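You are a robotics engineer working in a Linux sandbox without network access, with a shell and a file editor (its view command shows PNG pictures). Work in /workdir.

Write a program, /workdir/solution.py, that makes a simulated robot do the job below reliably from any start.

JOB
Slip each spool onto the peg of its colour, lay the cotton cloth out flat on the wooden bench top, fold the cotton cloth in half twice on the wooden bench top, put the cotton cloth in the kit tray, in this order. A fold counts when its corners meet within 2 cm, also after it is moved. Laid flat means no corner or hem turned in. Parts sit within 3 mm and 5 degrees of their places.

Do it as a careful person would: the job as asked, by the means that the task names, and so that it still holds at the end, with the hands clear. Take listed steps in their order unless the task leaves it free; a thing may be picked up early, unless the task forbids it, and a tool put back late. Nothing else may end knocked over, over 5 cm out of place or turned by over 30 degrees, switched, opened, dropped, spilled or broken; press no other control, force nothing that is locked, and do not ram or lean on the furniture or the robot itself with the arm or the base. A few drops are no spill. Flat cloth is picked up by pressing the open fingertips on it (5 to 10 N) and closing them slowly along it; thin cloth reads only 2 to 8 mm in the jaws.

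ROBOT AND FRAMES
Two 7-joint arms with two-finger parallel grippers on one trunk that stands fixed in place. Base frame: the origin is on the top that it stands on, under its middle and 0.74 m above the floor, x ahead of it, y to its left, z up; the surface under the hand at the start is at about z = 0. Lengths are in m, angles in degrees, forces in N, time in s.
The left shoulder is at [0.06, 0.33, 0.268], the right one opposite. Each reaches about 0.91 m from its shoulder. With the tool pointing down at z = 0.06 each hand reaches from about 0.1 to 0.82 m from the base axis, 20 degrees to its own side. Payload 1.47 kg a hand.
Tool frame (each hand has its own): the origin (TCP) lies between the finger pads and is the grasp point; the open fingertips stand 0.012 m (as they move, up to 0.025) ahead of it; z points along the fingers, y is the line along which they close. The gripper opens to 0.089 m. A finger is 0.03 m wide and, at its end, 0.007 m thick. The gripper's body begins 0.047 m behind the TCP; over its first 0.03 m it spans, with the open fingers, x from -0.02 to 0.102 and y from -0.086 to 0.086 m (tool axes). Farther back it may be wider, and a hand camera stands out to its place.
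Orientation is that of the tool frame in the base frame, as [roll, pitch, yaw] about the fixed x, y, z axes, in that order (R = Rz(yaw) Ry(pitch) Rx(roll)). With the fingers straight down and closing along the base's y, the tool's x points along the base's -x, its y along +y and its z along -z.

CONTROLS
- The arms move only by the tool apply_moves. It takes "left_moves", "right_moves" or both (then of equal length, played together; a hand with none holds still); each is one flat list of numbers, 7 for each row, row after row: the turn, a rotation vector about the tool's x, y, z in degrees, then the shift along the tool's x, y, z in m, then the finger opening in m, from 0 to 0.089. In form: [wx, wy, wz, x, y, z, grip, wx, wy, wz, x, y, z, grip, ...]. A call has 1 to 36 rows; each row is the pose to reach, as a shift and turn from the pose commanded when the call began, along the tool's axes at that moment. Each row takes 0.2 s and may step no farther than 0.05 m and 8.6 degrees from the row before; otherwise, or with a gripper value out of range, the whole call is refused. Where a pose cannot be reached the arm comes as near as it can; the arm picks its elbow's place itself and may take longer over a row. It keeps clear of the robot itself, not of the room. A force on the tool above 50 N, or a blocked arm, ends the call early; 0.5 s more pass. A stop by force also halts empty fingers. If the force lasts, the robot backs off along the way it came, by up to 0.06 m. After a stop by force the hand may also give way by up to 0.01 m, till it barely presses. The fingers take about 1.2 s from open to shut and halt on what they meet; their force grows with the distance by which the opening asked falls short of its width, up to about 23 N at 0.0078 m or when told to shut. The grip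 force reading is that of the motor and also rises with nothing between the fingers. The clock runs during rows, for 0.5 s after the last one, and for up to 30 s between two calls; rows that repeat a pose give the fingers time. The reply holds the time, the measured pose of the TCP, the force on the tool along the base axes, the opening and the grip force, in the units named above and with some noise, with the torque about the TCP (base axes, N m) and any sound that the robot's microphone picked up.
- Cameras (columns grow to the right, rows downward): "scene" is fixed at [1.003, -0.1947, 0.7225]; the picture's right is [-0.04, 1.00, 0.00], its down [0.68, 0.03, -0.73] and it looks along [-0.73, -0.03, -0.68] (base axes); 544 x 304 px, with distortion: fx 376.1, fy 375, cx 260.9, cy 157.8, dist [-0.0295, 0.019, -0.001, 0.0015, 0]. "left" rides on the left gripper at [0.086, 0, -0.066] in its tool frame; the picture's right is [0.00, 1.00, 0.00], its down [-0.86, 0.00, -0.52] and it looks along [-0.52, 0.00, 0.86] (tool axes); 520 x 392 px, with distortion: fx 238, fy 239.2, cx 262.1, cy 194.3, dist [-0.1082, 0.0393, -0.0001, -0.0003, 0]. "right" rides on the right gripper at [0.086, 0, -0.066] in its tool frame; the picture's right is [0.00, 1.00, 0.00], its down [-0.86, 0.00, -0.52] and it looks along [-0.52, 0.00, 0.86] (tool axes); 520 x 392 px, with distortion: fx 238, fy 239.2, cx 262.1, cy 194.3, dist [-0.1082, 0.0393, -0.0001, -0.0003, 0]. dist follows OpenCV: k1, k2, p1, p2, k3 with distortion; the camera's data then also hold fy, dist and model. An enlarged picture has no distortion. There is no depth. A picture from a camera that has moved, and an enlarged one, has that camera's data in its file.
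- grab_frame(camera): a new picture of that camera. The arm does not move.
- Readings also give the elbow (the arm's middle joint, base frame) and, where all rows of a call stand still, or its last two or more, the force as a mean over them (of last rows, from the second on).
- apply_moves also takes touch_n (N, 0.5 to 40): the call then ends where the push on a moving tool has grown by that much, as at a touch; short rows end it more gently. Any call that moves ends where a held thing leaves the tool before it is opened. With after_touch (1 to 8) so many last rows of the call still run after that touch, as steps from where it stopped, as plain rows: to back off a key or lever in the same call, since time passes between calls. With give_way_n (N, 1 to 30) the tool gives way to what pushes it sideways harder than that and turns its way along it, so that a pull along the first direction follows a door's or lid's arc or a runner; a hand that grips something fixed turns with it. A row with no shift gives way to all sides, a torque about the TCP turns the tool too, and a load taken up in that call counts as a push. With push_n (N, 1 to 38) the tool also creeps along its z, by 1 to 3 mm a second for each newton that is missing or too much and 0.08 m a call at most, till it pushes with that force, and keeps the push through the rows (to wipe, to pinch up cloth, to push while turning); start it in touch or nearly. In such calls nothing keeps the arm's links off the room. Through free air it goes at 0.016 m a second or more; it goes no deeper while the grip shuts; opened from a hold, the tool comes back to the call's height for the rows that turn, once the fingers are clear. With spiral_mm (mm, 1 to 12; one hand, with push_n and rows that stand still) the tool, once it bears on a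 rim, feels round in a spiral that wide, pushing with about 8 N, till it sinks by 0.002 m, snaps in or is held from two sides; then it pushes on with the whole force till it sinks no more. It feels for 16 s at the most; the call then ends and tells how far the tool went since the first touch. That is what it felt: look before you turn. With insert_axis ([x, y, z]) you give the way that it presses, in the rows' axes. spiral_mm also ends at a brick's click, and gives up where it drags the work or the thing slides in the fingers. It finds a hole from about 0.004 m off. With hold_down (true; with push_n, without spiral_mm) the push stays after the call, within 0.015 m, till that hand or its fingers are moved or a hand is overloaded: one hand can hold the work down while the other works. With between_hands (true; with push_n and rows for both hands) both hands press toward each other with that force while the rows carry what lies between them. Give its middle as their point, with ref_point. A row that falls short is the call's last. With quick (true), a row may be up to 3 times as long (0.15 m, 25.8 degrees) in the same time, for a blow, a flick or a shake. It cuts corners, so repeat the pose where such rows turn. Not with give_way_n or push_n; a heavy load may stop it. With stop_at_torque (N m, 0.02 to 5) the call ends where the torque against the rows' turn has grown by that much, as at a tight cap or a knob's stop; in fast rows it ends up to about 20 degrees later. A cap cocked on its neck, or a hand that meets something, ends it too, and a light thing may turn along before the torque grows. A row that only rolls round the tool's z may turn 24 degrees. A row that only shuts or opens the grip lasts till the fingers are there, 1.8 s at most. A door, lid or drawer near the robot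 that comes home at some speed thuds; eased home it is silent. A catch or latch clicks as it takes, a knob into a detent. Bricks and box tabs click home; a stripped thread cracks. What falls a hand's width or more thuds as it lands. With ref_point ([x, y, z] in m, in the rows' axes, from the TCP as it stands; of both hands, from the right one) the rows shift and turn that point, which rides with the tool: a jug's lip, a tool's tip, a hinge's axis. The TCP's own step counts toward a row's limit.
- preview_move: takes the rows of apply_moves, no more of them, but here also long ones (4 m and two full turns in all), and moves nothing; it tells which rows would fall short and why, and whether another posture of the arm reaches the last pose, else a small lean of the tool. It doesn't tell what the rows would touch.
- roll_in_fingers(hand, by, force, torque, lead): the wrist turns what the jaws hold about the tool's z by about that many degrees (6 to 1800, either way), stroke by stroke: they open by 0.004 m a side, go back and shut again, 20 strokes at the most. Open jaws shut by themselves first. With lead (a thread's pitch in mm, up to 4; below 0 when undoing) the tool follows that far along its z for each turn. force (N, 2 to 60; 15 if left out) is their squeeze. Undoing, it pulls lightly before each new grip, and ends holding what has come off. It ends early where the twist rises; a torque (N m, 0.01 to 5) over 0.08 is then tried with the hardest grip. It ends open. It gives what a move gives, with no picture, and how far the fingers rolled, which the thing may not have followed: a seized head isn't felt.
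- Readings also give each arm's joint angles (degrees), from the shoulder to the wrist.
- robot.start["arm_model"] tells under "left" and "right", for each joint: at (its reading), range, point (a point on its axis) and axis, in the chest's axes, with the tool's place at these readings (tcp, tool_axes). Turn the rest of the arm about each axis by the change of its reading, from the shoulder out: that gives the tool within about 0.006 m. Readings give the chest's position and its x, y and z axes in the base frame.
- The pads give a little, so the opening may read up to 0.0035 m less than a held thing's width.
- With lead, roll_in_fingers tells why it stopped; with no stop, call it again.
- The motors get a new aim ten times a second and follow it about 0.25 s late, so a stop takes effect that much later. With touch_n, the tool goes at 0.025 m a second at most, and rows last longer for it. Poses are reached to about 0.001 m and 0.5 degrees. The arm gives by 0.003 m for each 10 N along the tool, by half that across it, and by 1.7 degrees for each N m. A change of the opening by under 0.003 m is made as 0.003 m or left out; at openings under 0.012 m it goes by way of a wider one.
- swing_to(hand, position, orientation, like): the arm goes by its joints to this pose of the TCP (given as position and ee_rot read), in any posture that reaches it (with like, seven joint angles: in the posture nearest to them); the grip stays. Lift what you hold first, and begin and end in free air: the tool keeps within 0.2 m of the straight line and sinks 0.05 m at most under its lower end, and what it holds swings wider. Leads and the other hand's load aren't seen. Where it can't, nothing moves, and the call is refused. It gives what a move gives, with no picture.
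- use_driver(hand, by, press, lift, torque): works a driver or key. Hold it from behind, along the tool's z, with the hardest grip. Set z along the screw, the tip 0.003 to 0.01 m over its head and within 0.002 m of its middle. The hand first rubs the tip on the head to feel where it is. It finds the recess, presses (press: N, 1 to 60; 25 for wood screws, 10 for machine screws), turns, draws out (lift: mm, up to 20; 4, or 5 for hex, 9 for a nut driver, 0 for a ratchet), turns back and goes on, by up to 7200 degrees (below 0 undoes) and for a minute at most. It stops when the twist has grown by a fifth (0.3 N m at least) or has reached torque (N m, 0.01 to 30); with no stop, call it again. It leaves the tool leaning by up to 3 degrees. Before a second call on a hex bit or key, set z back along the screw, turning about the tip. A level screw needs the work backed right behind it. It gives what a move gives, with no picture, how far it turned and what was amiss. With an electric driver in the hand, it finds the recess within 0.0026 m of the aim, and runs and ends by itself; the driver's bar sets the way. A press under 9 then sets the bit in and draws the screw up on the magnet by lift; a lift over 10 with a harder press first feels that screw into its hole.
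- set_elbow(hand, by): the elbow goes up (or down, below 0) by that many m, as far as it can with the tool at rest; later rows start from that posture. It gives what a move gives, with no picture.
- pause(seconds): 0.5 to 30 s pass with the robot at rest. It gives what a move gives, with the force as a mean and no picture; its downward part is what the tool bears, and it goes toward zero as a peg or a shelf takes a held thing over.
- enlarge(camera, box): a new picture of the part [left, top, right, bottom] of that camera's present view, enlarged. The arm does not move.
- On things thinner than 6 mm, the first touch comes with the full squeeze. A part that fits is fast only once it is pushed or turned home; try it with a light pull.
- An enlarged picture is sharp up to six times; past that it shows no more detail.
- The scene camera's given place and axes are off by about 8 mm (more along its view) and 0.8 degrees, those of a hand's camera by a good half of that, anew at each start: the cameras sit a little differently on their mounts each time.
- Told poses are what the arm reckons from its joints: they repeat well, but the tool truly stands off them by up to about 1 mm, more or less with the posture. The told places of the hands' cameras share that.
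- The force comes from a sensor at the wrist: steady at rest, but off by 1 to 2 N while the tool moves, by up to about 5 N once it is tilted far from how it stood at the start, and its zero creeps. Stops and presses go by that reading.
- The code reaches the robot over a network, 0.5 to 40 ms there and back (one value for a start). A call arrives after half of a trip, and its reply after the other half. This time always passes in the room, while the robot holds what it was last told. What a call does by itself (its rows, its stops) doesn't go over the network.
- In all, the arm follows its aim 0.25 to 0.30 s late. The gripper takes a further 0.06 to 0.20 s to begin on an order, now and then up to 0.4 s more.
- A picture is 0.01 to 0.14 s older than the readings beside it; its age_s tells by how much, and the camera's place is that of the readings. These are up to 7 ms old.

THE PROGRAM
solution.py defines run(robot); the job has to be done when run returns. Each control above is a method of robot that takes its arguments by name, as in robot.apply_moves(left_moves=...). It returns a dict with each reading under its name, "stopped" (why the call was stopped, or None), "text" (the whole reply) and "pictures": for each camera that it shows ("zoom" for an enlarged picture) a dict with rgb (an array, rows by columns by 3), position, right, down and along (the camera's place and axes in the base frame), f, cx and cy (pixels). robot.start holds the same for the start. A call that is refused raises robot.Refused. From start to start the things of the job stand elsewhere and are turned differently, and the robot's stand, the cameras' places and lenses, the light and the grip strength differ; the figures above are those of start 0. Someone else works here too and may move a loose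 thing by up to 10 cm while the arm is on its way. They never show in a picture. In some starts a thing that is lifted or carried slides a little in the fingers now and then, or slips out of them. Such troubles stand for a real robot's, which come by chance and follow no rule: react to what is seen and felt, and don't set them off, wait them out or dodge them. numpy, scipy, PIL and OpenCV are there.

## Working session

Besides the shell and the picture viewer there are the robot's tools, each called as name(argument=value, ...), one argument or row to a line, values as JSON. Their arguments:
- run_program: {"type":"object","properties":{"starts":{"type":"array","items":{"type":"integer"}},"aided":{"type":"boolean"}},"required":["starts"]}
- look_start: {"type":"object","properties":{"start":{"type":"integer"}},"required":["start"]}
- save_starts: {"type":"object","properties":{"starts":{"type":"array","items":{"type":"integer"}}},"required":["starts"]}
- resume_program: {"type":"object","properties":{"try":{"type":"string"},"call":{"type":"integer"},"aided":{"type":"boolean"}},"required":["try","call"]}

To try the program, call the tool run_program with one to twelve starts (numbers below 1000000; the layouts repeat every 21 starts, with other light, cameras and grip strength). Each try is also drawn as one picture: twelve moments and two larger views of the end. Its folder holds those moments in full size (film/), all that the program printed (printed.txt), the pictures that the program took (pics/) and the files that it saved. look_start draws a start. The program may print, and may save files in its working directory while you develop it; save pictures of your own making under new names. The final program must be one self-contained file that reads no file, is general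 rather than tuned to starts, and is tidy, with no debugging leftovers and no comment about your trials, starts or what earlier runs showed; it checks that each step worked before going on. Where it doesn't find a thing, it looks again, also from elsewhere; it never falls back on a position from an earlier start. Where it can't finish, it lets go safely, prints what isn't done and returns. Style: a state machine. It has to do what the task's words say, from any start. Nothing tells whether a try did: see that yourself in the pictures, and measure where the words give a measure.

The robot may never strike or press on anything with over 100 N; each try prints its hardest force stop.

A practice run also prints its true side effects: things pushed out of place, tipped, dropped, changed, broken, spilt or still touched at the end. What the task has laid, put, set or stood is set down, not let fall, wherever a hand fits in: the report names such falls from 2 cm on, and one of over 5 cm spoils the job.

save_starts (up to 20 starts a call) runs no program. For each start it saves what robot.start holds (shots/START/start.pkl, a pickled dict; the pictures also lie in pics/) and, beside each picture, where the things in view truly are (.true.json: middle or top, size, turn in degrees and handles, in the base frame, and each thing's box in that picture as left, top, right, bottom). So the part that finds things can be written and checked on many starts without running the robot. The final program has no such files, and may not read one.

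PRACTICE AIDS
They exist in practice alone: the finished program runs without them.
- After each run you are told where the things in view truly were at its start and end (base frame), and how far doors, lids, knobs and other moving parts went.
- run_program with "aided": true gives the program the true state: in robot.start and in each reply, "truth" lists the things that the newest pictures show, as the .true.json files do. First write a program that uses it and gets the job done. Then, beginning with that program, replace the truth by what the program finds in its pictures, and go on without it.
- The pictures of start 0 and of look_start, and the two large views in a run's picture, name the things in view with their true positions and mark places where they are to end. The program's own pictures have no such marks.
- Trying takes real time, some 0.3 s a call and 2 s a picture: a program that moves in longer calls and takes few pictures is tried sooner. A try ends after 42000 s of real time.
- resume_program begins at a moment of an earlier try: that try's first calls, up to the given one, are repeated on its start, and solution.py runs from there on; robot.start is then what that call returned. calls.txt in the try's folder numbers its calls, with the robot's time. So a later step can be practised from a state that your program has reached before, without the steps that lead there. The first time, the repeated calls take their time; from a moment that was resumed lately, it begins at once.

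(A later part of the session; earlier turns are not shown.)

```bash
cd /workdir && for s in 134 137 128 126 138; do echo == $s; grep -E '^(TRUE (inspect[12]|clamp|landed|k=)|DRAGGED|SEEN inspect[12])' runs/043_start$s/log.txt | cut -c1-200; done
```

```text
== 134
SEEN inspect1 area 0.5 cut 0 ('corners', [[611, -147], [607, 29], [252, 32], [247, -144]], 'sides', [364, 176, 355, 175], 'gaps', [1, 3, 1, 7]) -> bring_out
TRUE inspect1 call 171 [[250, -141, 1], [605, -146, 1], [613, -147, 2], [260, -142, 8]] open 0.5 top 0.011 spread [12, 363]
SEEN inspect1 area 0.499 cut 0 ('corners', [[644, -145], [642, 30], [284, 34], [281, -140]], 'sides', [363, 175, 357, 175], 'gaps', [1, 3, 1, 7]) -> fold_twice
TRUE inspect1 call 178 [[284, -139, 1], [638, -145, -1], [647, -146, 0], [294, -140, 8]] open 0.53 top 0.01 spread [12, 363]
TRUE clamp call 184 [[284, -139, 1], [638, -138, 18], [646, -139, 21], [294, -140, 8]] open 0.52 top 0.021 spread [12, 363]
DRAGGED [281, -140] 7.5
TRUE k=.82 call 186 [[284, -139, 1], [351, -134, 87], [348, -137, 90], [294, -139, 8]] open 0.29 top 0.09 spread [12, 110]
TRUE landed call 188 [[284, -139, 1], [295, -130, 34], [293, -134, 36], [292, -139, 8]] open 0.26 top 0.036 spread [11, 36]
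SEEN inspect2 area 0.247 cut 0 ('corners', [[456, -147], [463, 33], [286, 34], [282, -140]], 'sides', [175, 180, 177, 174], 'gaps', [1, 3, 2, 3]) -> turn_round
TRUE inspect2 call 196 [[284, -139, 1], [291, -141, 9], [284, -142, 3], [292, -141, 2]] open 0.27 top 0.028 spread [7, 11]
SEEN inspect2 area 0.25 cut 0 ('corners', [[616, -156], [625, 21], [444, 27], [441, -150]], 'sides', [175, 177, 181, 177], 'gaps', [3, 4, 2, 1]) -> bring_out
TRUE inspect2 call 205 [[623, 16, 1], [604, 22, 7], [622, 19, 3], [615, 18, 2]] open 0.27 top 0.024 spread [7, 21]
SEEN inspect2 area 0.247 cut 0 ('corners', [[640, -153], [643, 24], [465, 24], [467, -154]], 'sides', [173, 177, 178, 177], 'gaps', [1, 2, 2, 2]) -> stow
TRUE inspect2 call 212 [[642, 18, -8], [625, 24, 6], [643, 21, 2], [635, 20, 2]] open 0.26 top 0.024 spread [10, 23]
SEEN inspect2 area 0.248 cut 0 ('corners', [[403, 205], [455, 379], [301, 437], [232, 267]], 'sides', [182, 182, 164, 183], 'gaps', [5, 9, 2, 4]) -> finish
TRUE inspect2 call 226 [[304, 428, 8], [335, 242, 7], [301, 434, 7], [307, 430, 8]] open 0.25 top 0.031 spread [7, 195]
== 137
SEEN inspect1 area 0.487 cut 0 ('corners', [[618, -139], [608, 31], [259, 28], [254, -147]], 'sides', [365, 170, 349, 176], 'gaps', [7, 8, 1, 6]) -> bring_out
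TRUE inspect1 call 192 [[250, -142, 3], [603, -131, 13], [615, -135, 4], [260, -145, 3]] open 0.5 top 0.015 spread [16, 365]
SEEN inspect1 area 0.487 cut 0 ('corners', [[640, -137], [641, 36], [284, 31], [284, -142]], 'sides', [356, 173, 356, 173], 'gaps', [6, 12, 2, 4]) -> fold_twice
TRUE inspect1 call 199 [[280, -139, 3], [632, -131, 13], [642, -135, -6], [289, -143, 3]] open 0.52 top 0.023 spread [22, 362]
TRUE clamp call 205 [[280, -139, 3], [633, -129, 14], [643, -128, 14], [289, -143, 3]] open 0.52 top 0.021 spread [10, 363]
DRAGGED [284, -142] 5.0
TRUE k=.82 call 207 [[280, -139, 3], [365, -134, 83], [353, -130, 90], [289, -143, 4]] open 0.3 top 0.09 spread [14, 117]
TRUE landed call 209 [[280, -140, 3], [309, -129, 31], [294, -129, 31], [289, -143, 4]] open 0.27 top 0.035 spread [15, 42]
SEEN inspect2 area 0.251 cut 0 ('corners', [[463, -144], [461, 38], [284, 33], [284, -141]], 'sides', [179, 182, 177, 174], 'gaps', [2, 2, 2, 2]) -> turn_round
TRUE inspect2 call 218 [[280, -140, 2], [301, -137, 3], [293, -137, 3], [289, -143, 1]] open 0.27 top 0.026 spread [8, 21]
SEEN inspect2 area 0.254 cut 0 ('corners', [[605, -151], [624, 23], [442, 42], [429, -137]], 'sides', [177, 176, 183, 180], 'gaps', [1, 3, 2, 1]) -> bring_out
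TRUE inspect2 call 227 [[627, 19, 2], [605, 19, 3], [607, 19, 4], [619, 23, 1]] open 0.27 top 0.025 spread [9, 22]
SEEN inspect2 area 0.252 cut 0 ('corners', [[642, -145], [642, 31], [462, 34], [464, -147]], 'sides', [177, 175, 179, 181], 'gaps', [3, 3, 2, 1]) -> stow
TRUE inspect2 call 234 [[647, 27, -5], [627, 25, 3], [629, 25, 4], [640, 31, -3]] open 0.26 top 0.025 spread [8, 22]
SEEN inspect2 area 0.259 cut 0 ('corners', [[476, 208], [543, 384], [375, 445], [311, 275]], 'sides', [178, 188, 179, 182], 'gaps', [11, 2, 12, 3]) -> finish
TRUE inspect2 call 248 [[373, 432, 7], [394, 427, 18], [398, 436, 20], [375, 432, 9]] open 0.26 top 0.041 spread [10, 28]
== 128
SEEN inspect1 area 0.476 cut 0 ('corners', [[620, -134], [602, 28], [263, 32], [258, -148]], 'sides', [362, 163, 340, 180], 'gaps', [11, 1, 1, 6]) -> bring_out
TRUE inspect1 call 155 [[256, -145, 1], [262, -144, 1], [620, -126, 1], [601, -125, 13]] open 0.49 top 0.024 spread [22, 364]
SEEN inspect1 area 0.482 cut 0 ('corners', [[640, -134], [639, 39], [291, 37], [290, -138]], 'sides', [350, 172, 347, 175], 'gaps', [7, 4, 1, 3]) -> fold_twice
TRUE inspect1 call 162 [[288, -139, 2], [293, -138, 1], [646, -130, -10], [632, -127, 13]] open 0.49 top 0.013 spread [27, 358]
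TRUE clamp call 168 [[289, -139, 2], [294, -138, 1], [649, -124, 13], [635, -128, 16]] open 0.49 top 0.016 spread [15, 360]
DRAGGED [290, -138] 3.4
TRUE k=.82 call 170 [[289, -139, 1], [294, -138, 1], [353, -123, 92], [369, -131, 85]] open 0.28 top 0.092 spread [19, 116]
TRUE landed call 172 [[289, -140, 1], [294, -139, 1], [295, -125, 30], [314, -128, 32]] open 0.25 top 0.033 spread [19, 42]
SEEN inspect2 area 0.248 cut 0 ('corners', [[470, -137], [465, 40], [291, 38], [291, -139]], 'sides', [178, 177, 174, 177], 'gaps', [1, 2, 1, 2]) -> turn_round
TRUE inspect2 call 180 [[289, -139, 2], [294, -139, 1], [294, -136, 8], [306, -140, 3]] open 0.25 top 0.019 spread [8, 17]
SEEN inspect2 area 0.246 cut 0 ('corners', [[606, -148], [618, 29], [440, 38], [434, -138]], 'sides', [172, 178, 178, 176], 'gaps', [1, 2, 1, 1]) -> bring_out
TRUE inspect2 call 189 [[619, 27, 2], [614, 26, 1], [611, 27, 7], [602, 28, 3]] open 0.26 top 0.017 spread [7, 17]
SEEN inspect2 area 0.245 cut 0 ('corners', [[643, -143], [641, 35], [466, 32], [471, -144]], 'sides', [172, 177, 175, 176], 'gaps', [3, 2, 1, 1]) -> stow
TRUE inspect2 call 196 [[644, 32, -6], [640, 31, -5], [638, 31, 7], [630, 32, 3]] open 0.25 top 0.017 spread [9, 17]
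SEEN inspect2 area 0.254 cut 0 ('corners', [[537, 243], [553, 423], [377, 439], [358, 263]], 'sides', [180, 181, 178, 176], 'gaps', [1, 1, 2, 2]) -> finish
TRUE inspect2 call 210 [[378, 439, 8], [380, 437, 9], [384, 440, 7], [389, 439, 8]] open 0.26 top 0.025 spread [5, 11]
== 126
SEEN inspect1 area 0.5 cut 0 ('corners', [[610, -359], [607, -181], [250, -179], [248, -352]], 'sides', [363, 177, 357, 173], 'gaps', [4, 3, 1, 3]) -> bring_out
TRUE inspect1 call 213 [[248, -353, 1], [604, -356, 3], [612, -355, 5], [262, -354, 2]] open 0.5 top 0.009 spread [14, 364]
SEEN inspect1 area 0.498 cut 0 ('corners', [[640, -360], [642, -184], [284, -174], [280, -347]], 'sides', [361, 176, 359, 173], 'gaps', [3, 2, 2, 3]) -> fold_twice
TRUE inspect1 call 220 [[279, -347, 1], [635, -358, 3], [643, -358, 4], [294, -349, 2]] open 0.51 top 0.009 spread [15, 364]
TRUE clamp call 224 [[280, -347, 1], [634, -352, 13], [643, -353, 15], [294, -349, 2]] open 0.51 top 0.02 spread [14, 363]
DRAGGED [280, -347] 3.0
TRUE k=.82 call 226 [[279, -347, 1], [350, -339, 86], [347, -340, 88], [293, -349, 2]] open 0.28 top 0.09 spread [14, 111]
TRUE landed call 228 [[279, -347, 1], [285, -334, 30], [282, -336, 31], [291, -350, 2]] open 0.25 top 0.034 spread [12, 33]
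SEEN inspect2 area 0.245 cut 0 ('corners', [[446, -352], [460, -174], [282, -172], [277, -347]], 'sides', [169, 179, 178, 175], 'gaps', [2, 4, 1, 4]) -> turn_round
TRUE inspect2 call 236 [[279, -347, 1], [282, -345, 3], [275, -343, 1], [290, -350, 1]] open 0.25 top 0.029 spread [6, 17]
SEEN inspect2 area 0.248 cut 0 ('corners', [[611, -363], [623, -188], [446, -178], [435, -355]], 'sides', [176, 176, 177, 178], 'gaps', [1, 4, 3, 2]) -> bring_out
TRUE inspect2 call 246 [[622, -190, 1], [615, -188, 3], [626, -194, 1], [610, -187, 1]] open 0.26 top 0.028 spread [6, 17]
SEEN inspect2 area 0.249 cut 0 ('corners', [[642, -359], [645, -184], [467, -183], [466, -362]], 'sides', [176, 175, 178, 179], 'gaps', [1, 6, 4, 2]) -> stow
TRUE inspect2 call 253 [[641, -186, -6], [636, -185, 1], [647, -191, -1], [631, -184, 2]] open 0.26 top 0.028 spread [9, 18]
SEEN inspect2 area 0.259 cut 0 ('corners', [[506, -53], [548, 126], [368, 165], [334, -10]], 'sides', [177, 184, 184, 178], 'gaps', [2, 2, 4, 2]) -> finish
TRUE inspect2 call 267 [[374, 160, 10], [374, 161, 8], [368, 159, 8], [380, 160, 8]] open 0.26 top 0.023 spread [6, 12]
== 138
SEEN inspect1 area 0.495 cut 0 ('corners', [[606, -148], [605, 27], [251, 30], [252, -147]], 'sides', [354, 176, 355, 176], 'gaps', [3, 1, 2, 1]) -> bring_out
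TRUE inspect1 call 140 [[249, -146, 5], [602, -144, 10], [609, -146, 1], [257, -141, 1]] open 0.51 top 0.01 spread [12, 360]
SEEN inspect1 area 0.494 cut 0 ('corners', [[642, -147], [643, 29], [287, 29], [290, -147]], 'sides', [353, 176, 357, 176], 'gaps', [3, 5, 3, 0]) -> fold_twice
TRUE inspect1 call 147 [[288, -147, 5], [640, -143, 10], [645, -145, -8], [295, -142, 1]] open 0.5 top 0.01 spread [19, 357]
SEEN inspect1 area 0.494 cut 0 ('corners', [[643, -147], [644, 29], [287, 29], [290, -147]], 'sides', [353, 176, 357, 176], 'gaps', [3, 5, 3, 0]) -> fold_twice
TRUE inspect1 call 161 [[288, -147, 5], [640, -143, 10], [645, -145, -8], [295, -142, 1]] open 0.5 top 0.01 spread [19, 357]
TRUE clamp call 167 [[292, -148, 5], [640, -141, 17], [646, -138, 14], [299, -143, 1]] open 0.49 top 0.02 spread [9, 354]
DRAGGED [290, -147] 10.2
TRUE k=.82 call 169 [[287, -147, 5], [359, -142, 89], [350, -136, 92], [294, -143, 1]] open 0.27 top 0.092 spread [11, 111]
TRUE landed call 171 [[287, -147, 5], [308, -139, 33], [296, -135, 32], [294, -143, 1]] open 0.24 top 0.034 spread [13, 36]
SEEN inspect2 area 0.247 cut 0 ('corners', [[466, -150], [463, 29], [288, 27], [291, -147]], 'sides', [175, 179, 175, 175], 'gaps', [2, 1, 2, 1]) -> turn_round
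TRUE inspect2 call 179 [[287, -147, 2], [298, -148, 4], [291, -144, 4], [294, -143, 1]] open 0.24 top 0.015 spread [5, 11]
SEEN inspect2 area 0.248 cut 0 ('corners', [[605, -154], [617, 21], [441, 38], [429, -141]], 'sides', [176, 175, 176, 179], 'gaps', [2, 0, 2, 2]) -> bring_out
TRUE inspect2 call 188 [[620, 23, 2], [609, 25, 4], [613, 21, 5], [613, 19, 1]] open 0.26 top 0.014 spread [6, 11]
SEEN inspect2 area 0.247 cut 0 ('corners', [[644, -148], [641, 28], [467, 32], [467, -148]], 'sides', [177, 175, 174, 180], 'gaps', [3, 1, 2, 2]) -> stow
TRUE inspect2 call 195 [[645, 29, -5], [636, 30, 3], [639, 27, 4], [637, 25, -8]] open 0.25 top 0.014 spread [9, 12]
SEEN inspect2 area 0.231 cut 0 ('corners', [[424, 187], [479, 365], [324, 406], [272, 242]], 'sides', [162, 187, 161, 173], 'gaps', [2, 2, 1, 2]) -> finish
TRUE inspect2 call 209 [[326, 401, 22], [334, 399, 23], [332, 400, 22], [325, 393, 26]] open 0.23 top 0.04 spread [6, 11]
```

```bash
cd /workdir; wc -l src/*.py
```

```text
   466 src/a_arms.py
   225 src/b_sight.py
   130 src/c_kit.py
   166 src/d_outline.py
   146 src/e_bench.py
   138 src/f_spools.py
   333 src/g_cloth.py
   282 src/h_folds.py
   137 src/i_job.py
  2023 total
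```

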